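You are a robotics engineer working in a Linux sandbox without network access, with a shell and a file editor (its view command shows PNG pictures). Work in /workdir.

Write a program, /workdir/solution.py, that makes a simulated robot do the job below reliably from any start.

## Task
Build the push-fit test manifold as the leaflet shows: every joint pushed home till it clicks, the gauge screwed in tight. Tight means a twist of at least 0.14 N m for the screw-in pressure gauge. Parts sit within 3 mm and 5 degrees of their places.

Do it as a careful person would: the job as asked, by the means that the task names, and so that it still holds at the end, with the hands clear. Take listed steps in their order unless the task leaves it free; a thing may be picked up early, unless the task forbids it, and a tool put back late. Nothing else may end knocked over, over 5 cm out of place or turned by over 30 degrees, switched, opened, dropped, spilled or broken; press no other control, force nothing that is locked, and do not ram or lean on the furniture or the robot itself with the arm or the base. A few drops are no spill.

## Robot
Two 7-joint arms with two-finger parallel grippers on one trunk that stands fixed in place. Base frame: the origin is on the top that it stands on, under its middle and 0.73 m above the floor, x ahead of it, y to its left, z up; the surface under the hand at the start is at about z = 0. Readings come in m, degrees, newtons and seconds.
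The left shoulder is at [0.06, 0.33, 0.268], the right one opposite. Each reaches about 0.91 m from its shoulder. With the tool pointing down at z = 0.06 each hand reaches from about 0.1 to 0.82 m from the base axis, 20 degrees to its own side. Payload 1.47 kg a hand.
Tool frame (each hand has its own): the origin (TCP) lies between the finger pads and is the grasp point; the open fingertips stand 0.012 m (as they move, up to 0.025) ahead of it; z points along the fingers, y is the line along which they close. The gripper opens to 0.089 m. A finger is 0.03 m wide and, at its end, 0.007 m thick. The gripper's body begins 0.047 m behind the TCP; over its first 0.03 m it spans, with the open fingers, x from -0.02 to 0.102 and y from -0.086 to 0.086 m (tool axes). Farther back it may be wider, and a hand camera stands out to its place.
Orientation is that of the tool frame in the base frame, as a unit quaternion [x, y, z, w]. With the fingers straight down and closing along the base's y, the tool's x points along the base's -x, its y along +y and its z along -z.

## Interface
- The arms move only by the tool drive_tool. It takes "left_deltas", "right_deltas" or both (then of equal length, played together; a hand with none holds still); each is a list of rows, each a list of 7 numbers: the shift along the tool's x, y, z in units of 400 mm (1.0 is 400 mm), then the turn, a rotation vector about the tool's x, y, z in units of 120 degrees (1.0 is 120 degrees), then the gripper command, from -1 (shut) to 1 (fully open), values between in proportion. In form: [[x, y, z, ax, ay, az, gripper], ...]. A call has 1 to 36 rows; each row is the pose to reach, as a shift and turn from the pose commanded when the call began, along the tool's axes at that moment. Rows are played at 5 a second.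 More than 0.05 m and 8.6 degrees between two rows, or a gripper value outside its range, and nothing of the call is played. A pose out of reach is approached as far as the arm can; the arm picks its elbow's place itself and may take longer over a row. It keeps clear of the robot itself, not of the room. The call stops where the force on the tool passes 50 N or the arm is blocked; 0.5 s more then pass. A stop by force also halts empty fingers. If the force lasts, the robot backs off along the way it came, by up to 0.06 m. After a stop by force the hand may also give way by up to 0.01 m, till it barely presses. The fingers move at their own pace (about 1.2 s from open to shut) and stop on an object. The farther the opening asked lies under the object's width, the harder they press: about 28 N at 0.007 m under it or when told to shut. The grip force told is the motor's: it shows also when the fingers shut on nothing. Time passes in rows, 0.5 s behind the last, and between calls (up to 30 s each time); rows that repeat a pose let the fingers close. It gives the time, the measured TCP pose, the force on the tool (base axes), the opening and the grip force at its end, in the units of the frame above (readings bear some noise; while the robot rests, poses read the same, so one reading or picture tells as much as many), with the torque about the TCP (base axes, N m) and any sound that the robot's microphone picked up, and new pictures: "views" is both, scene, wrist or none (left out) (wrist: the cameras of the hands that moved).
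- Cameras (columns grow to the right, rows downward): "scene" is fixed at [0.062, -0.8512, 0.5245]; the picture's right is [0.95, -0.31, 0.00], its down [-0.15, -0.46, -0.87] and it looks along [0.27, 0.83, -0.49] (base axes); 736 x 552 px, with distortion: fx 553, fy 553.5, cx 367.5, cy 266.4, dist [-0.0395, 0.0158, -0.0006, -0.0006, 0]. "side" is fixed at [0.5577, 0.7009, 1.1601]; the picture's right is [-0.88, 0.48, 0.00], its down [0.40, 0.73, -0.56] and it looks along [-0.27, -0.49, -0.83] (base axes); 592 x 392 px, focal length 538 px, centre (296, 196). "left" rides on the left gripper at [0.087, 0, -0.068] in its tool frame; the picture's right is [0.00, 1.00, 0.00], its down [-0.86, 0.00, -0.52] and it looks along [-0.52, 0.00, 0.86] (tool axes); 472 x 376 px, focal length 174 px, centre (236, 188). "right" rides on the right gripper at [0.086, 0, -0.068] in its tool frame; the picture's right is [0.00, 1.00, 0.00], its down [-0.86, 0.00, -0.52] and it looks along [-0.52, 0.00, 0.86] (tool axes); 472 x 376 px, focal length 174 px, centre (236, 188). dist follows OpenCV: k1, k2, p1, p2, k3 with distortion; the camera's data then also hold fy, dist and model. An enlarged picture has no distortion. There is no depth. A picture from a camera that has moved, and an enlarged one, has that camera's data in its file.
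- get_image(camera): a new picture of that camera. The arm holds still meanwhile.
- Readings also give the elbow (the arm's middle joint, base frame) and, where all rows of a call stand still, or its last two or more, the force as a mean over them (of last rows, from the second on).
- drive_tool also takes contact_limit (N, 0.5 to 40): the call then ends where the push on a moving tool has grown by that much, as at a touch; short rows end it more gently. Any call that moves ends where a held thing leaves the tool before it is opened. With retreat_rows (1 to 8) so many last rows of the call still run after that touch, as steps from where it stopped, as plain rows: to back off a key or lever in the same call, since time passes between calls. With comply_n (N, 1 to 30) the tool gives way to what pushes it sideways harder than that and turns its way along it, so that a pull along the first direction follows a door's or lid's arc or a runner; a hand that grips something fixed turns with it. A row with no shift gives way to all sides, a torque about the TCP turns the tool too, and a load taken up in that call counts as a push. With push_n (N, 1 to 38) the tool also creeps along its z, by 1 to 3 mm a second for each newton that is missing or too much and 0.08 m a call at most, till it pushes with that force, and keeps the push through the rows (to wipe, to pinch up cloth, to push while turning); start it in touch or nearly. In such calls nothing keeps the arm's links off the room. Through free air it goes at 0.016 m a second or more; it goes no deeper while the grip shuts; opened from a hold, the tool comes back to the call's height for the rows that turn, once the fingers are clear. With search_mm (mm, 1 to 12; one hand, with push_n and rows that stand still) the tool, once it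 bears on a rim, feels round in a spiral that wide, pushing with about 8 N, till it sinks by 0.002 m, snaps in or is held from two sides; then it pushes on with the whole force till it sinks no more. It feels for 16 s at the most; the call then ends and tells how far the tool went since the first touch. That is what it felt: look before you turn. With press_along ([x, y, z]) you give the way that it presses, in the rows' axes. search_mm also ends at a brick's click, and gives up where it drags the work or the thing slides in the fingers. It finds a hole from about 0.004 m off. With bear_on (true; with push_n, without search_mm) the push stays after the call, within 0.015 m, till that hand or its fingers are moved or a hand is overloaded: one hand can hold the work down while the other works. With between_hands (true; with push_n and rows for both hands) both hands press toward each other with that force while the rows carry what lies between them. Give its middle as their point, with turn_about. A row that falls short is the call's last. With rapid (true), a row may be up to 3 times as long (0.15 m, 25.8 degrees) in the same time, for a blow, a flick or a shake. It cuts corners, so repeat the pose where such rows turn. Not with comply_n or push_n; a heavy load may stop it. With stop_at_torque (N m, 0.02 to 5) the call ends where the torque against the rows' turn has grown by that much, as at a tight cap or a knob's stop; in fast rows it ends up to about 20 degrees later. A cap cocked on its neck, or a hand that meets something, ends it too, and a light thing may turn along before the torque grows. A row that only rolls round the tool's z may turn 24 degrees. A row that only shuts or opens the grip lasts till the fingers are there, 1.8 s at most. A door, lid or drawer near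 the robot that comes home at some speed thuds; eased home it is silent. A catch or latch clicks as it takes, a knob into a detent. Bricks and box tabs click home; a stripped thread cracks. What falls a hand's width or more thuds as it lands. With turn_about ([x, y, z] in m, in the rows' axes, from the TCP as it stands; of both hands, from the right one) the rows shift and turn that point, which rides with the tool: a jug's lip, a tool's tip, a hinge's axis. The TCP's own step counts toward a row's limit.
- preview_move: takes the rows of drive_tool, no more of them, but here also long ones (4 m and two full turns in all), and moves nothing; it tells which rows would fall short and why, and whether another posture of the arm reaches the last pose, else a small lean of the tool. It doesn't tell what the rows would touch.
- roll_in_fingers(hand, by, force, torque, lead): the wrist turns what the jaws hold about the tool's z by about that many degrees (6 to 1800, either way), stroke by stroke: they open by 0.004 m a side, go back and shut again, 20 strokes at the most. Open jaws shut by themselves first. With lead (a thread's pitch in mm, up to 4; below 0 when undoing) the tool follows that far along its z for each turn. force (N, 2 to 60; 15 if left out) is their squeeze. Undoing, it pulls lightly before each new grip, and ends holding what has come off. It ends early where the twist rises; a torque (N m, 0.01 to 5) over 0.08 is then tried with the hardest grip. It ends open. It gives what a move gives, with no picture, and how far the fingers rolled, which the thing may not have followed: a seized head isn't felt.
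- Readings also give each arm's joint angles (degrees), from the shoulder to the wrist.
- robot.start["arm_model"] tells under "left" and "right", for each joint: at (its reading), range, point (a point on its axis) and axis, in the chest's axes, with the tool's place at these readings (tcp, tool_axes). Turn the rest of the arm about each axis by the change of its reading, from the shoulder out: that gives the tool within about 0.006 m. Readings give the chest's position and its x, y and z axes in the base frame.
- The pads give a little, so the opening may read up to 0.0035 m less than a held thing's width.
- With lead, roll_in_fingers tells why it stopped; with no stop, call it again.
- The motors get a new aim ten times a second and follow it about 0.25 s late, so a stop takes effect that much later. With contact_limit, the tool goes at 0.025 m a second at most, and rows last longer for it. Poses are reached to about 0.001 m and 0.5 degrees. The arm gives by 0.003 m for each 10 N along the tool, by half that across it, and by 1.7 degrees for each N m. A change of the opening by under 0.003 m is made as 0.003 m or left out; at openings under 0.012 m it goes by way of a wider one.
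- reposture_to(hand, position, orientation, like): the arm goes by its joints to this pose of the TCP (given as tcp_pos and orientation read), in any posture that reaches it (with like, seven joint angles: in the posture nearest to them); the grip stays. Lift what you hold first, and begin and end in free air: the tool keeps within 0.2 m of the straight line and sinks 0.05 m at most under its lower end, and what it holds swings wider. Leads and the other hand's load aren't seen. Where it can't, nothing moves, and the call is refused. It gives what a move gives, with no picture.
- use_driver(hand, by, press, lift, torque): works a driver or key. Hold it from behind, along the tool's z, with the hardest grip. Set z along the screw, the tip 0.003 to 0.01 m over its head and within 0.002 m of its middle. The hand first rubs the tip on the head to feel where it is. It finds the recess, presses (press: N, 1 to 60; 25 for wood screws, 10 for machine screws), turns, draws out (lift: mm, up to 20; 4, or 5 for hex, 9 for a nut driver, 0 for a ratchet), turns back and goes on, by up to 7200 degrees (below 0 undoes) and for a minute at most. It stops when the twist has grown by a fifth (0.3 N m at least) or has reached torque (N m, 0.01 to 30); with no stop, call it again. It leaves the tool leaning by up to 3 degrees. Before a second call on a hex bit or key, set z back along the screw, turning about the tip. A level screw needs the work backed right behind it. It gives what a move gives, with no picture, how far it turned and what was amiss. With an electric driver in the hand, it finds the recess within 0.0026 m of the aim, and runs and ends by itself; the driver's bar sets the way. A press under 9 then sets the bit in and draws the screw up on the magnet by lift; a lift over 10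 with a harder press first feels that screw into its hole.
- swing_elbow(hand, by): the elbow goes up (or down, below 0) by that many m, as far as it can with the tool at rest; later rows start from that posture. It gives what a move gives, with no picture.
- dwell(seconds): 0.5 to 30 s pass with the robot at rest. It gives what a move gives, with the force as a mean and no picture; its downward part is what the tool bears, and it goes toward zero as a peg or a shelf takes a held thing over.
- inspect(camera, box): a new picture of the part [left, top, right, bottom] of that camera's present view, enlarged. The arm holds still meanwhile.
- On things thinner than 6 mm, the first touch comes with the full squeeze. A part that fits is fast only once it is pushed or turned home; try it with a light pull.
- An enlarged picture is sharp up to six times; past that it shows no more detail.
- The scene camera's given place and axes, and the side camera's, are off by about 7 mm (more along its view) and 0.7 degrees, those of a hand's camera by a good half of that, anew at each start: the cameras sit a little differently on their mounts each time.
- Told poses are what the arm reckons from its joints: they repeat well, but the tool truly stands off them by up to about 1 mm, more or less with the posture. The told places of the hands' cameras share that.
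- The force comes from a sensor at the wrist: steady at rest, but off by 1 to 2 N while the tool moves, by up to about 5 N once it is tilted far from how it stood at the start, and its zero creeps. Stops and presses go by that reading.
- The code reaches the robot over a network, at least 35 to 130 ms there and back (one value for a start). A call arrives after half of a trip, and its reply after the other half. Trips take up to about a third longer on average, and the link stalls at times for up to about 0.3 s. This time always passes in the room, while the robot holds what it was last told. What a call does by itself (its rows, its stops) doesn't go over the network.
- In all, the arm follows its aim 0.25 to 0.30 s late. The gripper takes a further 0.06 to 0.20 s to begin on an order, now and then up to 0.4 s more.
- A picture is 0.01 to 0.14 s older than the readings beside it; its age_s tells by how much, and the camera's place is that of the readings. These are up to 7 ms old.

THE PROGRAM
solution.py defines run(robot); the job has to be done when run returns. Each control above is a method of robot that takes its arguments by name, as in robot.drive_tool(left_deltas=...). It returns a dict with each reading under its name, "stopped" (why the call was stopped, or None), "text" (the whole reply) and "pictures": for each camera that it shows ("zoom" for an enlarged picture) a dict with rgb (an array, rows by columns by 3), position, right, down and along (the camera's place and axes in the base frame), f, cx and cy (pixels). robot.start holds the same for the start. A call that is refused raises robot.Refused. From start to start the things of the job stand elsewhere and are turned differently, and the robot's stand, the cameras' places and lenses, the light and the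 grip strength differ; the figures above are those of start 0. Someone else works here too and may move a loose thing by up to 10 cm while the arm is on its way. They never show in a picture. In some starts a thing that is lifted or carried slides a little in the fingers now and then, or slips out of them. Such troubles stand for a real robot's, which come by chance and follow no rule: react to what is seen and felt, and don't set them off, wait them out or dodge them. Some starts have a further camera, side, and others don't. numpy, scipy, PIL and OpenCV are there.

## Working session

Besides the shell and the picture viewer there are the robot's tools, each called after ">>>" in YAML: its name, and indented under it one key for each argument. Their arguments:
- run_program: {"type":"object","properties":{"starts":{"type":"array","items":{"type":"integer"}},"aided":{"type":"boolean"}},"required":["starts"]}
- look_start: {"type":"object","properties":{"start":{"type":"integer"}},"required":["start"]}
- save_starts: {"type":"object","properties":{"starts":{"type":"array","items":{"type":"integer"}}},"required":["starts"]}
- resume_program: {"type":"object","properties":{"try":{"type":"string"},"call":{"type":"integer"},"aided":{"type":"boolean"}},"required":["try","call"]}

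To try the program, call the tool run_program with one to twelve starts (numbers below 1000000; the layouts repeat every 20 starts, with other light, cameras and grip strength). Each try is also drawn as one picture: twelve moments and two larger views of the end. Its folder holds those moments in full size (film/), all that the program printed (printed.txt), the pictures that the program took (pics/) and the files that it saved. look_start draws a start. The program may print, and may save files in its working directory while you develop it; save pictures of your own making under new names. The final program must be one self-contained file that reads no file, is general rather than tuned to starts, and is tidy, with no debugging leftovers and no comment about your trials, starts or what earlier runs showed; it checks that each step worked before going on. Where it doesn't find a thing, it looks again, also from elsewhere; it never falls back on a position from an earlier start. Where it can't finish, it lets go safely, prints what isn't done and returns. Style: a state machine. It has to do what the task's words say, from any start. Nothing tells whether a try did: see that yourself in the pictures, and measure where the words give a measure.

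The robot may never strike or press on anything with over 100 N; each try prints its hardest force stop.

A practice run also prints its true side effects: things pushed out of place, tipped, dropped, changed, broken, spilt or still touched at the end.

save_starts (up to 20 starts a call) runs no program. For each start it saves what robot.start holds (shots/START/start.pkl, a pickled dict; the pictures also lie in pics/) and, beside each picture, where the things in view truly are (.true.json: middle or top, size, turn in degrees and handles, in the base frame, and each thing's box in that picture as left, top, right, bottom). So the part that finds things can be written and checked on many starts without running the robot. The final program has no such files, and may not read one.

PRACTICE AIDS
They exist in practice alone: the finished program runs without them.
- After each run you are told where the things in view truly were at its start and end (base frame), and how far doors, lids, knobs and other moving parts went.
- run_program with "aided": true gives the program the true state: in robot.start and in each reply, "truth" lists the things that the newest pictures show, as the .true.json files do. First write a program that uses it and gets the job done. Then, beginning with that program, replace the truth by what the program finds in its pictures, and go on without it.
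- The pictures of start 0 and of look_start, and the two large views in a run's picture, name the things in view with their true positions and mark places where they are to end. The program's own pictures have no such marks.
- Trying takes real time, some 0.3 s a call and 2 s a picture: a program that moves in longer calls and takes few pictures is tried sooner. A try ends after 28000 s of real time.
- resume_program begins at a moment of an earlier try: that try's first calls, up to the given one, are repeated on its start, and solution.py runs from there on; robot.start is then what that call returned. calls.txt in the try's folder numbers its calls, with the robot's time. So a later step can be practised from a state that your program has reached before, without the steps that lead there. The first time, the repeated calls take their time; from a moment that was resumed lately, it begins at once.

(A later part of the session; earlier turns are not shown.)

```bash
cd /workdir && cat src/30_arm.py src/40_vision.py
```

```text
# ---------------------------------------------------------------------------
# The arms: kinematics (batched over postures, in radians) and keeping clear
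# ---------------------------------------------------------------------------

FULL_OPENING = 0.0888
SELF_GAP = 0.018    # the robot will not come nearer to itself than this
CAMERA_IN_TOOL = frame((0.0865, 0, -0.067), np.transpose([(0, 1, 0), (-0.856, 0, -0.517), (-0.517, 0, 0.856)]))
MAST = [cylinder(52, 0, 70), box((-125, 72), (-35, 35), (0, 110)), box((-250, 20), (-25, 25), (0, 1200))]


def fingertip(opening):
    """How far the fingertips stand ahead of the TCP: the fingers swing on 55 mm links."""
    return np.sqrt(0.055 ** 2 - (opening / 2 - 0.0089) ** 2) - 0.030


def gripper_spheres(opening):
    """Rows of (x, y, z, radius) in the tool frame; all but the pads bear a safety margin."""
    half, tip = opening / 2 / MM, fingertip(opening) / MM
    joint = np.array([half + 11, tip - 43])
    knuckle = np.array([60 + 0.45 * half, -42 - 0.5 * half])
    finger = [(x, half + 3.5, tip - back, 3.5) for x in (-11.5, -4, 4, 11.5) for back in (3.5, 11, 22, 33)]
    finger += [(x, half + 6.5, tip - back, 6.5) for x in (-3, 3) for back in (16.5, 27, 38)]
    finger += [(0, *(joint + share * (knuckle - joint)), 11) for share in (0, 0.33, 0.66, 0.9)]
    finger += [(0, 30, -65, 26), (0, 26, -100, 33), (0, 15, -140, 44)]
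    rest = [(0, 0, -65, 26), (0, 0, -180, 52), (-43, 0, -103, 29), (93.5, 0, -82, 27), (70, 0, -103, 13),
            (52, 0, -117, 13)]
    return np.vstack([finger, np.multiply(finger, (1, -1, 1, 1)), rest]) * MM


def load_spheres(part, in_tool):
    """Spheres that cover a held part."""
    spheres = []
    for solid in part.solids:
        radius = solid.half[0] * (1 if solid.round else 1.4)
        span = max(solid.half[2] - 0.5 * radius, 0)
        heights = np.linspace(-span, span, 2 + int(2 * span / radius))
        spheres.append(np.c_[carry(in_tool @ solid.pose, np.outer(heights, UP)), np.full(len(heights), radius)])
    return np.vstack(spheres)


def place_spheres(poses, spheres):
    return spheres[:, :3] @ np.swapaxes(poses[..., :3, :3], -1, -2) + poses[..., None, :3, 3]


def gap(solids, centres, radii, reach=0.05):
    """Least distance from each set of spheres (last axis) to the solids, up to reach."""
    flat = np.ascontiguousarray(centres.reshape(-1, 3).T, np.float32)
    sizes = np.broadcast_to(np.float32(radii), centres.shape[:-1]).ravel()
    least, lowest = np.full(len(sizes), reach, np.float32), flat[2] - sizes
    for solid in solids:
        half = solid.half[[0, 0, 2]] if solid.round else solid.half
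        near = np.flatnonzero(lowest < np.float32(solid.pose[2, 3] + np.abs(solid.pose[2, :3]) @ half + solid.bulge + reach))
        back = np.float32(inverse(solid.pose))
        local = np.abs(back[:3, :3] @ flat.take(near, 1) + back[:3, 3:])
        if solid.round:
            local[0] = np.sqrt(local[0] ** 2 + local[1] ** 2)
        beyond = local - np.float32(solid.half[:, None])
        distance = np.sqrt((np.maximum(beyond, 0) ** 2).sum(0)) + np.minimum(beyond.max(0), 0)
        least[near] = np.minimum(least[near], distance - sizes[near] - np.float32(solid.bulge))
    return least.reshape(centres.shape[:-1]).min(-1).astype(float)


class Arm:
    def __init__(self, start, side):
        model = start['arm_model'][side]
        chest = frame(start['chest position'], np.transpose(start['chest axes']))
        self.model_posture = np.radians(model['at'])
        self.low, self.high = np.radians(model['range']).T
        self.points = carry(chest, model['point'])
        self.axes = unit(np.array(model['axis']) @ chest[:3, :3].T)
        self.cross = np.cross(np.eye(3), self.axes[:, None])
        self.tool = chest @ frame(model['tcp'], Rotation.from_matrix(np.transpose(model['tool_axes'])).as_matrix())
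        self.shoulder, upper, elbow, wrist = self.points[[1, 2, 3, 5]]
        forearm = wrist + self.axes[4] * ((elbow - wrist) @ self.axes[4])
        along = unit(upper - self.shoulder)
        self.link_spheres = (
            [(1, self.shoulder + out * self.axes[1] + up * along, 0.057) for out, up in ((0.068, 0), (0.066, 0.06), (0.04, 0.12))]
            + [(2, self.shoulder + share * (upper - self.shoulder), 0.066) for share in (0.55, 0.75)]
            + [(2, elbow, 0.095)]
            + [(3, forearm + share * (wrist - forearm), 0.062) for share in (0.15, 0.35, 0.55, 0.72, 0.87)]
            + [(4, wrist, 0.082)]
            + [(6, carry(self.tool, [0, 0, -back]), 0.056) for back in (0.22, 0.265)])
        foot = shift(*self.shoulder[:2])
        self.column = [cylinder(64, 0, 12, foot), cylinder(52, 0, 200, foot), cylinder(58, 200, 320, foot),
                       box((-100, 0), (-35, 35), (0, 70), foot)]
        self.berth = [replace(solid, bulge=SELF_GAP) for solid in self.column[1:]] + self.column[:1]

    def links(self, postures):
        """How each link stands displaced from the model's posture: (..., 7, 4, 4)."""
        angles = (postures - self.model_posture)[..., None, None]
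        rotations = np.eye(3) + np.sin(angles) * self.cross + (1 - np.cos(angles)) * (self.cross @ self.cross)
        links = np.zeros(postures.shape + (4, 4))
        links[..., :3, :3] = rotations
        links[..., :3, 3] = self.points - (rotations @ self.points[..., None])[..., 0]
        links[..., 3, 3] = 1
        for joint in range(1, 7):
            links[..., joint, :, :] = links[..., joint - 1, :, :] @ links[..., joint, :, :]
        return links

    def tcp(self, postures):
        return self.links(postures)[..., 6, :, :] @ self.tool

    def spheres(self, postures):
        links = self.links(postures)
        centres = [links[..., link, :3, :3] @ centre + links[..., link, :3, 3] for link, centre, _ in self.link_spheres]
        return np.stack(centres, -2), np.array([radius for _, _, radius in self.link_spheres])

    def solve(self, goals, postures, rounds=8, free=np.ones(7)):
        """Least joint motion toward the goals, as the robot itself follows rows. Also: which arrived."""
        for _ in range(rounds):
            links = self.links(postures)
            tcp = links[:, 6] @ self.tool
            axes = (links[..., :3, :3] @ self.axes[..., None])[..., 0]
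            points = (links[..., :3, :3] @ self.points[..., None])[..., 0] + links[..., :3, 3]
            jacobian = np.concatenate([np.cross(axes, tcp[:, None, :3, 3] - points), 0.3 * axes], -1) * free[:, None]
            twist = Rotation.from_matrix(goals[..., :3, :3] @ np.swapaxes(tcp[:, :3, :3], 1, 2)).as_rotvec()
            error = np.c_[goals[..., :3, 3] - tcp[:, :3, 3], 0.3 * twist]
            normal = np.swapaxes(jacobian, 1, 2) @ jacobian + 1e-4 * np.eye(6)
            step = (jacobian @ np.linalg.solve(normal, error[..., None]))[..., 0]
            postures = postures + step / np.maximum(1, np.abs(step).max(1, keepdims=True) / 0.6)
        return postures, np.linalg.norm(error, axis=1) < 0.001

    def postures_for(self, goals):
        """Different postures that reach each goal, with the goal's index for each."""
        variants = np.radians([(0, -10, swivel, 120, roll, bend, 0) for swivel in (0, -50, 50)
                               for roll, bend in ((0, 70), (110, 70), (-110, 70))])
        index = np.repeat(np.arange(len(goals)), len(variants))
        seeds = np.tile(variants, (len(goals), 1))
        wrists = (goals @ [0, 0, -0.25, 1])[index, :3] - self.shoulder
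        seeds[:, 0] = np.arctan2(wrists[:, 1], wrists[:, 0]) * np.sign(self.axes[0, 2]) - seeds[:, 2]
        apart = np.swapaxes(self.tcp(seeds), 1, 2)[:, :3, :3] @ goals[index, :3, :3]
        handedness = np.sign(self.axes[6] @ self.tool[:3, 2])
        seeds[:, 6] = handedness * np.arctan2(apart[:, 1, 0] - apart[:, 0, 1], apart[:, 0, 0] + apart[:, 1, 1])
        postures, arrived = self.solve(goals[index], seeds, 18, np.array([1, 1, 0, 1, 1, 1, 1.0]))
        postures = np.radians(wrapped(np.degrees(postures)))
        keep = np.flatnonzero(arrived & self.comfortable(postures))
        _, first = np.unique(np.c_[index[keep], np.round(postures[keep] / 0.1)], axis=0, return_index=True)
        return postures[keep[first]], index[keep[first]]

    def comfortable(self, postures):
        """Away from the joints' stops, and neither elbow nor wrist stretched or folded."""
        degrees = np.degrees(postures)
        inside = ((postures > self.low + 0.12) & (postures < self.high - 0.12)).all(-1)
        return (inside & (np.abs(degrees[..., 0]) < 140) & (degrees[..., 3] > 25) & (degrees[..., 3] < 165)
                & (degrees[..., 5] > 12) & (degrees[..., 5] < 145))

    def strain(self, postures):
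        """How awkward a posture is: 0 for an easy one, about 1 for a poor one."""
        degrees = np.degrees(postures)
        to_stop = np.degrees(np.minimum(postures - self.low, self.high - postures)).min(-1)
        return (np.abs(degrees[..., 2]) / 300 + np.maximum(0, 25 - to_stop) / 40
                + np.maximum(0, 40 - degrees[..., 5]) / 60 + np.maximum(0, degrees[..., 5] - 115) / 50
                + np.maximum(0, degrees[..., 3] - 145) / 40 + np.maximum(0, 50 - degrees[..., 3]) / 40)

    def clearance(self, postures, solids, hand_spheres):
        """Least gap of the arm and its hand to the solids and to the arm's own column and upper arm."""
        centres, radii = self.spheres(postures)
        hand, sizes = place_spheres(self.tcp(postures), hand_spheres), hand_spheres[:, 3]
        bulky = sizes > 0.02
        own = np.linalg.norm(hand[..., bulky, None, :] - centres[..., None, :9, :], axis=-1)
        own += np.where(np.arange(9) < 3, -SELF_GAP, 0.02)
        return np.minimum.reduce([gap(solids, centres, radii), gap(solids + self.berth, hand, sizes),
                                  gap(self.berth, centres[..., 8:, :], radii[8:]),
                                  (own - sizes[bulky, None] - radii[:9]).min((-1, -2))])

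    def glides(self, start, end, solids, hand_spheres, margin):
        """Whether the straight way in the joints is clear, and tame enough for reposture_to."""
        way = np.linspace(start, end, 3 + int(np.abs(end - start).max() / 0.045))
        places = self.tcp(way)[:, :3, 3]
        chord = places[-1] - places[0]
        share = np.clip((places - places[0]) @ chord / max(chord @ chord, 1e-9), 0, 1)
        if np.linalg.norm(places - places[0] - np.outer(share, chord), axis=1).max() > 0.17:
            return False
        if places[:, 2].min() < places[[0, -1], 2].min() - 0.04:
            return False
        clearance = self.clearance(way, solids, hand_spheres)
        from_start = np.linalg.norm(places - places[0], axis=1)
        from_end = np.linalg.norm(places - places[-1], axis=1)
        needed = np.minimum(margin, np.minimum(clearance[0] + 0.15 * from_start, clearance[-1] + 0.15 * from_end))
        return bool((clearance >= needed - 0.001).all())

    def route(self, start, end, solids, hand_spheres, random, direct=True, margin=0.025):
        """Postures to pass on a clear way from start to end (the last is end), or None."""
        if direct and self.glides(start, end, solids, hand_spheres, margin):
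            return [end]
        for spread in (0.25, 0.6):
            ends = np.array([start, end] * 3)
            raised = self.tcp(ends)
            raised[:, 2, 3] += np.repeat([0.06, 0.13, 0.22], 2)
            between = start + random.random((70, 7)) ** 0.5 * (end - start) * random.random((70, 1)) * 1.3
            nodes = np.vstack([self.solve(raised, ends)[0], between + random.normal(0, spread, between.shape)])
            nodes = nodes[self.comfortable(nodes) & (self.clearance(nodes, solids, hand_spheres) > margin)]
            nodes = np.vstack([start, end, nodes])
            cost = np.abs(nodes[:, None] - nodes).max(-1) + 0.3 * np.linalg.norm(nodes[:, None] - nodes, axis=-1) + 1
            cost[0, 1] = cost[1, 0] = np.inf
            passed = set()
            for _ in range(150):
                lengths, before = dijkstra(cost, indices=0, return_predecessors=True)
                if np.isinf(lengths[1]):
                    break
                path = [1]
                while path[0] != 0:
                    path.insert(0, before[path[0]])
                for leg in zip(path, path[1:]):
                    if leg not in passed and not self.glides(*nodes[list(leg)], solids, hand_spheres, margin):
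                        cost[leg] = cost[leg[::-1]] = np.inf
                        break
                    passed.add(leg)
                else:
                    return list(nodes[path[1:]])
        return None


# ---------------------------------------------------------------------------
# Seeing: colours, painting the shapes into a picture, matching and fitting
# ---------------------------------------------------------------------------

# Each colour's shades: mean and spread of (log red/green, log blue/green, log brightness) after white balance.
SHADES = (('table',  (-0.18, 0.20, 4.50), (0.045, 0.045, 0.45)),
          ('white',  (0.00, 0.00, 5.10), (0.035, 0.035, 0.35)),
          ('grey',   (-0.03, 0.045, 4.60), (0.025, 0.025, 0.30)),
          ('black',  (0.00, 0.01, 3.50), (0.06, 0.06, 0.42)),
          ('wood',   (0.24, -0.37, 4.65), (0.04, 0.06, 0.32)),
          ('copper', (0.47, -0.28, 4.40), (0.09, 0.09, 0.40)),
          ('copper', (0.62, -0.60, 4.15), (0.12, 0.22, 0.30)),
          ('copper', (0.26, -0.15, 5.10), (0.10, 0.07, 0.25)),
          ('brass',  (0.17, -0.52, 4.30), (0.05, 0.09, 0.40)),
          ('brass',  (0.10, -0.40, 5.10), (0.04, 0.12, 0.25)),
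          ('red',    (1.02, -0.03, 4.20), (0.17, 0.08, 0.35)),
          ('green',  (-0.53, -0.50, 4.10), (0.15, 0.14, 0.40)),
          ('blue',   (-0.34, 0.53, 4.30), (0.09, 0.09, 0.40)),
          ('blue',   (-0.08, 0.38, 4.10), (0.10, 0.09, 0.30)),
          ('yellow', (0.16, -1.20, 4.60), (0.05, 0.28, 0.40)),
          ('bore',   (0.90, -0.08, 2.70), (0.30, 0.14, 0.35)),
          ('bore',   (0.35, -0.42, 3.25), (0.08, 0.10, 0.40)))
NAMES = list(dict.fromkeys(name for name, _, _ in SHADES)) + ['chrome', 'hidden']
AKIN = {'table': {'black': 0.7, 'grey': 0.7}, 'white': {'grey': 0.7}, 'grey': {'white': 0.5, 'black': 0.5},
        'black': {'grey': 0.3, 'bore': 0.7}, 'wood': {'brass': 0.6, 'copper': 0.3, 'bore': 0.5},
        'copper': {'wood': 0.25, 'red': 0.3, 'white': 0.2}, 'brass': {'yellow': 0.7, 'wood': 0.6},
        'yellow': {'brass': 0.5}, 'blue': {'table': 0.15}, 'bore': {'black': 0.9, 'copper': 0.4, 'red': 0.6},
        'chrome': {'white': 0.9, 'grey': 0.9, 'black': 0.9, 'table': 0.4, 'wood': 0.4}}


def tones(rgb):
    """(log red/green, log blue/green, log brightness) of each pixel."""
    red, green, blue = cv2.split(np.log(np.asarray(rgb, np.float32) + 8))
    return cv2.merge([red - green, blue - green, (red + green + blue) / 3])


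@dataclass
class Lens:
    """What has been learned about one camera."""
    correction: np.ndarray = field(default_factory=lambda: np.eye(4))
< truncated lines 256-320 >
...r = np.array([[self.focal, 0, self.centre[0]], [0, self.focal, self.centre[1]], [0, 0, 1]])
        outer = np.array([[focal, 0, middle], [0, focal, middle], [0, 0, 1]])
        warp = inner @ (inverse(self.swivel) @ swivel)[:3, :3] @ np.linalg.inv(outer)
        blur = max(1, int(round(grain / self.grain(point))))
        tone = cv2.warpPerspective(cv2.blur(self.tone, (blur | 1, blur | 1)), warp, (2 * middle + 1,) * 2,
                                   flags=cv2.INTER_LINEAR | cv2.WARP_INVERSE_MAP, borderValue=(0, 0, -9))
        return View(tone, self.told, self.lens, focal, (middle, middle), self.scenery, swivel)

    def valid(self):
        return self.tone[..., 2] > 1.5

    def shares(self):
        """For each of NAMES, how well each pixel passes for that colour, from 0 to 1."""
        if self._shares is None:
            smooth = cv2.GaussianBlur(self.tone, (0, 0), 0.7)
            odds = dict.fromkeys(NAMES, 0)
            for name, mean, spread in SHADES:
                apart = (smooth - np.float32(self.lens.table if name == 'table' else mean)) / np.float32(spread)
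                odds[name] += (1 + (apart * apart).sum(-1) / 6) ** -4.5 / float(np.prod(spread)) ** 0.7
            total = sum(odds.values()) + 0.02
            self._shares = np.array([
                (odds[name] + sum(share * odds[other] for other, share in AKIN.get(name, {}).items())) / total
                for name in NAMES], np.float32)
        return self._shares


def paint(view, bodies):
    """Paints the bodies from far to near. Gives each pixel's index into the strokes (-1: none), and the
    strokes as (body, piece, the outline's corners in the body's frame, the same in pixels)."""
    camera, strokes = inverse(view.pose), []
    for body in bodies:
        to_camera = camera @ body.pose
        for piece in body.pieces:
            corners = np.maximum(piece.corners, (-1, -1, body.sunk)) if body.sunk else piece.corners
            local = carry(to_camera, corners)
            ahead = local[:, 2] > 0.01
            if not ahead.any():
                continue
            distance = np.linalg.norm(local.mean(0))
            if not ahead.all():
                front, back = local[ahead, None], local[None, ~ahead]
                cuts = front + (back - front) * (front[..., 2:] - 0.01) / (front[..., 2:] - back[..., 2:])
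                local = np.vstack([local[ahead], cuts.reshape(-1, 3)])
                corners = carry(inverse(to_camera), local)
            pixels = view.centre + view.focal * local[:, :2] / local[:, 2:]
            if (pixels.max(0) < 0).any() or (pixels.min(0) > view.size).any():
                continue
            hull = cv2.convexHull(pixels.astype(np.float32), returnPoints=False)[:, 0]
            strokes.append(((body.front, piece.layer, -distance), (body, piece, corners[hull], pixels[hull])))
    strokes = [stroke for _, stroke in sorted(strokes, key=lambda entry: entry[0])]
    canvas = np.full(view.tone.shape[:2], -1, np.int16)
    for index, (_, _, _, pixels) in enumerate(strokes):
        cv2.fillConvexPoly(canvas, np.round(np.clip(pixels, -3e4, 3e4) * 8).astype(np.int32), index, shift=3)
    return canvas, strokes


def colour_numbers(strokes):
    """Each stroke's place in NAMES; the last entry stands for the bare table."""
    return np.array([NAMES.index(piece.colour) for _, piece, _, _ in strokes] + [0])


def unexplained(view, known, slack):
    """How far each pixel differs from what the known bodies, give or take the slack in pixels, would show.
    Also: which pixels can be seen at all."""
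    canvas, strokes = paint(view, list(known) + view.scenery)
    expected, shares = colour_numbers(strokes)[canvas], view.shares()
    disc = cv2.getStructuringElement(cv2.MORPH_ELLIPSE, (2 * max(1, int(round(slack))) + 1,) * 2)
    explained = np.zeros(canvas.shape, np.float32)
    for number in np.unique(expected):
        nearby = cv2.dilate((expected == number).astype(np.uint8), disc)
        explained += nearby * (1 if NAMES[number] == 'hidden' else shares[number])
    covered = np.array([body.front > 0 for body, _, _, _ in strokes] + [False])[canvas]
    visible = view.valid() & ~covered & (expected != NAMES.index('hidden'))
    return np.clip(1 - explained, 0, 1) * visible, visible


def blobs(view, colour, known, least_area, height):
    """Places at the given height where a patch of the colour shows that the known bodies do not explain."""
    middle = view.at_height(view.size / 2, height)
    strange, _ = unexplained(view, known, 0.003 / view.grain(middle))
    mask = (strange * view.shares()[NAMES.index(colour)] > 0.4).astype(np.uint8)
    mask = cv2.morphologyEx(mask, cv2.MORPH_OPEN, np.ones((3, 3), np.uint8))
    _, _, stats, centres = cv2.connectedComponentsWithStats(mask)
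    found = []
    for area, centre in zip(stats[1:, cv2.CC_STAT_AREA], centres[1:]):
        place = view.at_height(centre, height)
        if area * view.grain(place) ** 2 > least_area:
            found.append((area * view.grain(place) ** 2, place))
    return [place for _, place in sorted(found, key=lambda entry: -entry[0])]


def match(view, body, guesses, known, window, grain):
    """Slides each guessed pose of the body over the view by up to the window.
    Gives (score, pose) for each guess, best first; a score of 1 is a perfect likeness."""
    corners = np.vstack([piece.corners for piece in body.pieces if piece.colour != 'hidden'])
    local_middle = (corners.min(0) + corners.max(0)) / 2
    middles = np.array([carry(guess, local_middle) for guess in guesses])
    half = np.linalg.norm(corners - local_middle, axis=1).max() + np.ptp(middles, axis=0).max() + 5 * grain
    wide = view.facing(middles.mean(0), half + window, grain)
    steps = int(window / grain)
    inner = wide.tone[steps:wide.size[1] - steps, steps:wide.size[0] - steps]
    narrow = View(inner, wide.told, wide.lens, wide.focal, wide.centre - steps, swivel=wide.swivel)
    strange, visible = unexplained(wide, known, max(1.0, 0.002 / grain))
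    shares = wide.shares()
    own = sorted({NAMES.index(piece.colour) for piece in body.pieces} - {NAMES.index('hidden')})
    gains = {number: (shares[number] * (1.2 + 0.8 * strange) - 1) * visible for number in own}
    alike = sum(shares[number] for number in own if NAMES[number] not in ('black', 'chrome', 'bore'))
    overflow = -np.clip(alike, 0.4, 1) * strange
    results = []
    for guess, middle in zip(guesses, middles):
        canvas, strokes = paint(narrow, [Body(body.name, body.pieces, [], pose=guess, sunk=body.sunk)])
        painted = np.where(canvas >= 0, colour_numbers(strokes)[canvas], -1)
        shown = ((painted >= 0) & (painted != NAMES.index('hidden'))).astype(np.uint8)
        rim = cv2.dilate(shown, np.ones((9, 9), np.uint8)) * (1 - cv2.dilate((canvas >= 0).astype(np.uint8), None))
        total, weights = 1.5 * likeness(overflow, rim), 0
        scores = 0
        for number in own:
            area = painted == number
            if area.any():
                weights += np.sqrt(area.sum())
                scores = scores + np.sqrt(area.sum()) * likeness(gains[number], area)
        total = total + scores / max(weights, 1)
        row, column = np.unravel_index(total.argmax(), total.shape)
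        moved = wide.at_height(wide.project(middle) + (column - steps, row - steps), middle[2]) - middle
        results.append((float(total.max()), shift(*moved) @ guess))
    return sorted(results, key=lambda result: -result[0])


def likeness(gain, area):
    """The mean gain under the area, for each way of laying the area on it."""
    return cv2.matchTemplate(np.float32(gain), np.float32(area), cv2.TM_CCORR) / max(area.sum(), 1)


class Outline:
    """Points on a body's visible edges in one view, and the edges that the picture has across each."""

    def __init__(self, view, body, others, reach):
        self.view, self.body = view, body
        canvas, strokes = paint(view, [body] + [other for other in others if other is not body] + view.scenery)
        numbers = colour_numbers(strokes)
        points, normals, owners = [np.zeros((0, 3))], [np.zeros((0, 2))], [np.zeros(0, int)]
        for index, (owner, piece, corners, pixels) in enumerate(strokes):
            if owner is not body or piece.colour == 'hidden' or len(pixels) < 3:
                continue
            sides = np.roll(pixels, -1, 0) - pixels
            lengths = np.linalg.norm(sides, axis=1)
            ends = np.cumsum(lengths)
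            along = np.arange(1.0, ends[-1], max(3.0, ends[-1] / 250))
            side = np.searchsorted(ends, along)
            share = (1 - (ends[side] - along) / lengths[side])[:, None]
            points.append(corners[side] + share * (np.roll(corners, -1, 0) - corners)[side])
            normals.append(unit(sides[side]) @ [[0, -1], [1, 0]])
            owners.append(np.full(len(side), index))
        points, normals, owners = np.vstack(points), np.vstack(normals), np.concatenate(owners)
        pixels = view.project(carry(body.pose, points))
        inside = ((pixels > 4) & (pixels < view.size - 5)).all(1)
        points, normals, owners, pixels = points[inside], normals[inside], owners[inside], pixels[inside]
        within, beyond = (canvas[tuple(np.round(pixels + offset * normals).astype(int).T[::-1])] for offset in (-1.3, 2.2))
        same_body = np.array([owner is body for owner, _, _, _ in strokes] + [False])[beyond]
        keep = (within == owners) & (beyond < owners) & ~(same_body & (numbers[beyond] == numbers[owners]))
        keep &= view.valid()[tuple(np.round(pixels).astype(int).T[::-1])]
        self.points, self.normals, self.pixels, self.start = points[keep], normals[keep], pixels[keep], body.pose
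        self.outer, self.swell = ~same_body[keep], 0.0      # blur and shading make a body look thicker or thinner
        self.coaxial = np.array([piece.coaxial for _, piece, _, _ in strokes], bool)[owners[keep], None]
        self.grain = view.grain(carry(body.pose, self.points).mean(0)) if keep.any() else 1.0
        self.offsets, self.evidence = self.edges(numbers[owners[keep]], numbers[beyond[keep]], reach)

    def edges(self, colours, backgrounds, reach):
        """Along each normal: where the picture changes, and how much that looks like the change expected."""
        reach = int(reach / self.grain) + 4
        steps = np.arange(-reach - 3, reach + 4, dtype=np.float32)
        if not len(colours):
            return np.zeros((0, 1)), np.zeros((0, 1))
        lines = self.pixels[:, None] + steps[:, None] * self.normals[:, None]
        across = self.normals[:, None] @ [[0, 1], [-1, 0]]

        def sample(image, rows=slice(None)):
            return sum(cv2.remap(image, np.float32(lines[rows] + side * across[rows]), None, cv2.INTER_LINEAR,
                                 borderMode=cv2.BORDER_REPLICATE) for side in (-1.2, 0, 1.2)) / 3

        tone = sample(self.view.tone)
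        level = np.exp(tone[..., 2:] - 4.6)
        values = np.concatenate([1.5 * tone[..., :2] * level, level], -1)
        change = np.linalg.norm(values[:, 2:] - values[:, :-2], axis=-1) / 2
        before, here, after = change[:, 1:-3], change[:, 2:-2], change[:, 3:-1]
        peak = (here > before) & (here >= after) & (tone[:, 3:-3, 2] > 1.5)
        offsets = steps[3:-3] + np.where(peak, 0.5 * (after - before) / np.maximum(2 * here - before - after, 1e-6), 0)
        own, behind = np.zeros((2,) + tone.shape[:2])
        for share, numbers in ((own, colours), (behind, backgrounds)):
            for number in np.unique(numbers):
                share[numbers == number] = sample(self.view.shares()[number], numbers == number)
        ending = own[:, 1:-5] * (1 - own[:, 5:-1]) * (0.4 + 0.6 * behind[:, 5:-1])
        return offsets, peak * here ** 2 / (here ** 2 + 0.03 ** 2) * (0.15 + 0.85 * ending)

    def travel(self):
        """How far each point has gone along its normal, in pixels, since the outline was taken."""
        pose = self.body.pose
        points = np.where(self.coaxial, carry(rolled_like(pose, self.start), self.points), carry(pose, self.points))
        return ((self.view.project(points) - self.pixels) * self.normals).sum(1) + self.outer * self.swell / self.grain

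    def pull(self, width):
        """For each point the way to the edges within about the width, in metres, and how sure that is."""
        apart = (self.offsets - self.travel()[:, None]) * self.grain
        weights = self.evidence * np.exp(-0.5 * (apart / max(width, 0.7 * self.grain)) ** 2)
        total = weights.sum(1)
        return (weights * apart).sum(1) / np.maximum(total, 1e-9), total / (total + 0.12)


class Unknown:
    """A pose to be fitted: it may shift (mm) and turn (degrees) by about the given amounts in the anchor's axes."""

    def __init__(self, owner, attribute, shifts, turns, anchor=np.eye(4)):
        self.owner, self.attribute, self.anchor = owner, attribute, anchor
        self.base = inverse(anchor) @ getattr(owner, attribute)
        self.spread = np.r_[np.broadcast_to(shifts, 3) * MM, np.radians(np.broadcast_to(turns, 3))]

    def put(self, amounts):
        setattr(self.owner, self.attribute, self.anchor @ nudge(amounts * self.spread) @ self.base)


def fit(pairs, unknowns, others, widths):
    """Moves the unknowns till the bodies' edges lie on those in the views; pairs are (view, body).
    The widths (mm) narrow the search step by step. Gives each pair's share of edge points that found an edge."""
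    amounts = np.zeros(6 * len(unknowns) + len(pairs))

    def travel(values):
        for unknown, row in zip(unknowns, values[len(pairs):].reshape(-1, 6)):
            unknown.put(row)
        for outline, value in zip(outlines, values):
            outline.swell = value * max(0.1 * MM, 0.5 * outline.grain)
        return np.concatenate([outline.travel() * outline.grain for outline in outlines])

    for width in np.multiply(widths, MM):
        outlines = [Outline(view, body, others, 2.5 * width) for view, body in pairs]
        slopes = np.array([travel(amounts + 0.01 * probe) for probe in np.eye(len(amounts))])
        slopes = (slopes - travel(amounts)) / 0.01
        # Neighbouring edge points err alike, so each outline counts as a few dozen measurements.
        trust = np.concatenate([np.full(len(outline.points), 30 / max(len(outline.points), 60)
                                        / max(0.25 * width, 0.6 * outline.grain, 0.15 * MM) ** 2)
                                for outline in outlines])
        for _ in range(6):
            ways, sure = (np.concatenate(parts) for parts in zip(*(outline.pull(width) for outline in outlines)))
            weighted = slopes * (sure * trust)
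            amounts = amounts + np.linalg.solve(weighted @ slopes.T + np.eye(len(amounts)), weighted @ ways - amounts)
            travel(amounts)
    return [float(outline.pull(0.35 * MM)[1].sum() / max(len(outline.points), 20)) for outline in outlines]
```

```bash
cd /workdir && sed -n 36,112p src/40_vision.py; cat src/50_bench.py
```

```text
    return cv2.merge([red - green, blue - green, (red + green + blue) / 3])


@dataclass
class Lens:
    """What has been learned about one camera."""
    correction: np.ndarray = field(default_factory=lambda: np.eye(4))
    white: np.ndarray = field(default_factory=lambda: np.zeros(3, np.float32))
    table: np.ndarray = field(default_factory=lambda: np.array(SHADES[0][1]))

    def balance(self, rgb, pixels):
        """From the pixels of a wide picture that show the bench: white is its pale things, the table the rest."""
        seen = tones(cv2.blur(rgb, (3, 3)))
        middle = seen.shape[1] // 2
        housing = np.median(seen[-30:-4, middle - 45:middle + 45], axis=(0, 1))
        bench = seen[pixels[:, 1], pixels[:, 0]]
        tinted = bench[np.linalg.norm(bench[:, :2] - housing[:2], axis=1) > 0.12]
        trials = tinted[::1 + len(tinted) // 200]
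        alike = np.linalg.norm(tinted[:, :2] - trials[:, None, :2], axis=-1) < 0.07
        table = np.median(tinted[alike[alike.sum(1).argmax()]], 0)
        pale = bench[(np.linalg.norm(bench[:, :2] - housing[:2], axis=1) < 0.12) & (bench[:, 2] > table[2] + 0.35)]
        self.white[:2] = (np.median(pale, 0) if len(pale) > 200 else housing)[:2]
        self.table[:2] = (table - self.white)[:2]


class View:
    """A picture with its camera. Pixel coordinates count from the first pixel's middle."""

    def __init__(self, tone, told, lens, focal, centre, scenery=(), swivel=np.eye(4)):
        self.tone, self.told, self.lens, self.swivel = tone, told, lens, swivel
        self.focal, self.centre, self.scenery = focal, np.asarray(centre, float), list(scenery)
        self._shares = None

    @classmethod
    def of(cls, picture, lens, scenery=()):
        told = frame(picture['position'], np.transpose([picture[axis] for axis in ('right', 'down', 'along')]))
        return cls(tones(picture['rgb']) - lens.white, told, lens, picture['f'],
                   (picture['cx'] - 0.5, picture['cy'] - 0.5), scenery)

    @property
    def pose(self):
        return self.told @ self.lens.correction @ self.swivel

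    @property
    def size(self):
        return np.array(self.tone.shape[1::-1])

    def project(self, points):
        local = carry(inverse(self.pose), points)
        return self.centre + self.focal * local[..., :2] / np.maximum(local[..., 2:], 1e-3)

    def shows(self, point, border=0):
        pixel = self.project(point)
        return bool(((pixel >= border) & (pixel < self.size - border)).all())

    def at_height(self, pixel, height):
        """Where the pixel's ray meets the level plane."""
        pose = self.pose
        ray = pose[:3, :3] @ np.r_[(pixel - self.centre) / self.focal, 1]
        return pose[:3, 3] + ray * (height - pose[2, 3]) / min(ray[2], -0.05)

    def grain(self, point):
        """Metres per pixel at the point."""
        return carry(inverse(self.pose), point)[2] / self.focal

    def facing(self, point, half, grain):
        """The part of this view round a point, as a camera turned toward it would show it."""
        toward = carry(inverse(self.told @ self.lens.correction), point)
        right = unit(np.cross((0, 1, 0), toward))
        swivel = frame(axes=np.transpose([right, np.cross(unit(toward), right), unit(toward)]))
        focal, middle = np.linalg.norm(toward) / grain, int(half / grain)
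        inner = np.array([[self.focal, 0, self.centre[0]], [0, self.focal, self.centre[1]], [0, 0, 1]])
        outer = np.array([[focal, 0, middle], [0, focal, middle], [0, 0, 1]])
        warp = inner @ (inverse(self.swivel) @ swivel)[:3, :3] @ np.linalg.inv(outer)
        blur = max(1, int(round(grain / self.grain(point))))
        tone = cv2.warpPerspective(cv2.blur(self.tone, (blur | 1, blur | 1)), warp, (2 * middle + 1,) * 2,
                                   flags=cv2.INTER_LINEAR | cv2.WARP_INVERSE_MAP, borderValue=(0, 0, -9))


# ---------------------------------------------------------------------------
# The bench: where everything is believed to be, and finding it in pictures
# ---------------------------------------------------------------------------

SEARCH_ORDER = ('red pipe', 'green pipe', 'blue pipe', 'gauge', 'shut-off valve', 'relief valve', 'yellow pipe',
                'gauge fitting', 'stop end')
LIKELY = 0.1        # the least match score that counts as a sighting


def is_pipe(part):
    return part.name.endswith('pipe')


def is_gauge(part):
    return part.name == 'gauge'


def has_lever(part):
    return part.name == 'shut-off valve'


def cue_colour(part):
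    return part.name.split()[0] if is_pipe(part) else 'white'


class Bench:
    def __init__(self):
        self.parts, self.fixtures = make_parts(), make_fixtures()
        self.extent = np.array([[-0.1, -0.6], [0.65, 0.6]])     # the table's corners, till it has been seen
        self.surveyed, self.mounted, self.last_seen = False, [], {}

    def known(self, *without):
        bodies = list(self.fixtures.values()) + list(self.parts.values())
        return [body for body in bodies if body.pose is not None and body not in without]

    def solids(self, *without):
        (_, right), (back, left) = self.extent / MM
        wide, tall = (-2000, 2000), (-100, 2000)
        room = [box(wide, wide, (-100, 0)), box((back, 2000), wide, tall), box((-2000, -330), wide, tall),
                box(wide, (left + 50, 2000), tall), box(wide, (-2000, right - 50), tall)]
        if not self.surveyed:
            room = [box(wide, wide, (-100, 140)), box((380, 2000), (-450, 450), (0, 265)), box((650, 2000), wide, tall)]
        return room + MAST + [solid for body in self.known(*without) for solid in body.placed_solids()]

    def on_table(self, place, border=0.0):
        return bool(((place[:2] > self.extent[0] + border) & (place[:2] < self.extent[1] - border)).all())

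    def over(self, name, place, border=0.0):
        """Whether the place lies over the fixture's base, widened by the border."""
        fixture = self.fixtures[name]
        if fixture.pose is None:
            return False
        base = fixture.placed_solids()[0]
        return bool((np.abs(carry(inverse(base.pose), place))[:2] < base.half[:2] + border).all())

    def floor(self, place):
        """The height of what a thing at this place rests on."""
        for name in ('board', 'rack', 'manifold'):
            if self.over(name, place):
                base = self.fixtures[name].solids[0]
                return base.pose[2, 3] + base.half[2]
        return 0.0

    def find_table(self, views):
        places = []
        for view in views:
            coarse = (view.shares()[0][::6, ::6] > 0.8).astype(np.uint8)
            coarse &= view.tone[::6, ::6, 1] - view.tone[::6, ::6, 0] > 0.6 * (view.lens.table[1] - view.lens.table[0])
            _, labels, stats, _ = cv2.connectedComponentsWithStats(cv2.erode(coarse, np.ones((3, 3), np.uint8)))
            large = 1 + np.flatnonzero(stats[1:, cv2.CC_STAT_AREA] > 0.03 * coarse.sum())
            places += [view.at_height(6.0 * pixel[::-1], 0)[:2] for pixel in np.argwhere(np.isin(labels, large))[::5]]
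        self.extent = np.percentile(places, (0.05, 99.95), axis=0) + [[-0.015], [0.015]]

    def find_fixture(self, name, views):
        """Searches the views for the fixture and fits it. Says whether it was found."""
        body, sightings = self.fixtures[name], []
        known = self.known(body)
        for view in views:
            if name == 'leaflet':
                places = [(x, y, 0) for x in (0.38, 0.5, 0.62) for y in (-0.24, -0.12, 0, 0.12, 0.24)]
                headings, window, grain = range(-24, 25, 6), 0.07, 0.005
            else:
                cue, area, height = ('red', 6e-5, 0.05) if name == 'manifold' else ('wood', 3e-3, 0.01)
                places = [place for place in blobs(view, cue, known, area, height) if self.on_table(place)][:5]
                headings, window, grain = range(0, 180 if name == 'rack' else 360, 5), 0.045, 0.004
            for x, y, _ in places:
                guesses = [shift(x, y) @ turn('z', heading) for heading in headings]
                sightings.append(match(view, body, guesses, known, window, grain)[0] + (view,))
        if not sightings:
            return False
        score, pose, view = max(sightings, key=lambda sighting: sighting[0])
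        guesses = [pose @ turn('z', half + heading) for heading in range(-4, 5)
                   for half in ((0, 180) if name == 'board' else (0,))]
        score, pose = match(view, body, guesses, known, 0.015, 0.002)[0]
        if score < LIKELY:
            return False
        body.pose = pose
        fit([(view, body)], [Unknown(body, 'pose', (8, 8, 0), (0, 0, 3), pose)], known, (5, 2.5, 1.2))
        return True

    def stances(self, part, place, fallen):
        """The ways the part may rest with its middle at the place; one that has fallen may rest any way."""
        floor, back = self.floor(place), shift(z=-part.length / 2)
        levered = has_lever(part)
        standing = shift(place[0], place[1], floor + part.length / 2)
        lying = shift(place[0], place[1], floor + part.radius)
        stands = part.name in ('gauge', 'stop end')
        poses = []
        if stands or fallen:
            poses += [standing @ turn('z', heading) @ turn('x', flip) @ back for flip in ((0, 180) if fallen else (0,))
                      for heading in (range(0, 360, 20) if levered else (0,))]
        if fallen or not stands:
            poses += [lying @ turn('z', heading) @ turn('y', 90) @ turn('z', roll) @ back
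                      for heading in range(0, 180 if part.name == 'yellow pipe' else 360, 10)
                      for roll in ((-90, 90, 180) if levered and fallen else (-90, 90) if levered else (0,))]
        return poses

    def staged_stances(self, part, place):
        """The ways to set the part down on purpose."""
        poses = [shift(place[0], place[1])] if part.name in ('gauge', 'stop end', 'gauge fitting') else []
        return poses + [shift(place[0], place[1], part.radius) @ turn('z', heading) @ turn('y', 90)
                        @ shift(z=-part.length / 2) for heading in range(0, 360, 30)]

    def likeness(self, part, view, guesses, window, grain):
        """(score, pose) of the best guess for the part. One that stands in the rack is partly hidden by it."""
        top = self.floor(guesses[0][:3, 3])
        part.sunk = max(0, top - guesses[0][2, 3]) if abs(guesses[0][2, 2]) > 0.9 else 0
        return match(view, part, guesses, self.known(part), window, grain)[0]

    def resemblance(self, part, view):
        """The match score of the part just where it is believed to be."""
        return self.likeness(part, view, [part.pose], 0.001, 0.0007)[0]

    def sightings(self, part, view, fallen):
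        """(score, pose, view) for each place in the view that may show the part."""
        rack, found = self.fixtures['rack'], []
        if is_pipe(part):
            for hole in RACK_HOLES:
                pose = shift(*(rack.pose @ spot(*hole, RACK_FLOOR))[:3, 3])
                if view.shows(pose[:3, 3]):
                    found.append(self.likeness(part, view, [pose], 0.004, 0.0007) + (view,))
            if not fallen and part.name != 'yellow pipe':
                return found
        places = blobs(view, cue_colour(part), self.known(part), 4e-5 if is_pipe(part) else 1.5e-4, 0.02)
        for place in [place for place in places if self.on_table(place)][:8]:
            window = 0.03 if part.length < 0.08 else 0.05
            found.append(self.likeness(part, view, self.stances(part, place, fallen), window, 0.0012) + (view,))
        return found

    def find_part(self, part, views, fallen=False):
        """Searches the views for the loose part and fits it. Says whether it was found."""
        found = [sighting for view in views for sighting in self.sightings(part, view, fallen)]
        fitted = []
        for score, pose, view in sorted(found, key=lambda sighting: -sighting[0])[:4]:
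            if score > LIKELY:
                _, part.pose = self.likeness(part, view, [pose], 0.002, 0.0007)
                support = self.settle(part, view)
                fitted += [(score + support, part.pose, part.sunk)] * (support > 0.5 and score + support > 0.8)
        _, part.pose, part.sunk = max(fitted, key=lambda entry: entry[0], default=(0, None, 0))
        return part.pose is not None

    def confirm(self, part, view):
        """Looks for the part close to where it is believed to be, and fits it anew. Says whether it is there."""
        guesses = [part.pose] + (self.stances(part, part.middle(), True) if part.sunk < 0.01 else [])
        fitted = []
        for bonus, (score, pose) in ((0.05, self.likeness(part, view, guesses[:1], 0.006, 0.0007)),
                                     (0.00, self.likeness(part, view, guesses, 0.014, 0.0009))):
            _, part.pose = self.likeness(part, view, [pose], 0.002, 0.0007)
            support, score = self.settle(part, view), self.resemblance(part, view)
            fitted += [(score + support + bonus, part.pose, part.sunk)] * (support > 0.4 and score + support > 0.35)
        if fitted:
            _, part.pose, part.sunk = max(fitted, key=lambda entry: entry[0])
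        else:
            self.lose(part)
        return bool(fitted)

    def lose(self, part):
        self.last_seen[part.name], part.pose = part.middle() * (1, 1, 0), None

    def loose(self):
        return [self.parts[name] for name in SEARCH_ORDER if name not in self.mounted]

    def missing(self):
        return [part for part in self.loose() if part.pose is None]

    def settle(self, part, *views):
        """Fits a resting part to the views. Gives the share of its outline that the first bears out."""
        middle, axis = part.middle(), part.pose[:3, 2]
        uneven = len({self.floor(part.point(share * part.length)) for share in (0, 0.5, 1)}) > 1 or self.floor(middle) > 0
        if abs(axis[2]) > 0.7:
            unknown = Unknown(part, 'pose', (4, 4, 0.3), (0.2, 0.2, 15), shift(*middle))
        else:
            unknown = Unknown(part, 'pose', (4, 4, 3 if uneven else 0.8), (20, 6 if uneven else 4, 8),
                              shift(*middle) @ turn('z', bearing(axis)))
        return fit([(view, part) for view in views], [unknown], self.known(), (2, 1, 0.5, 0.3))[0]
```

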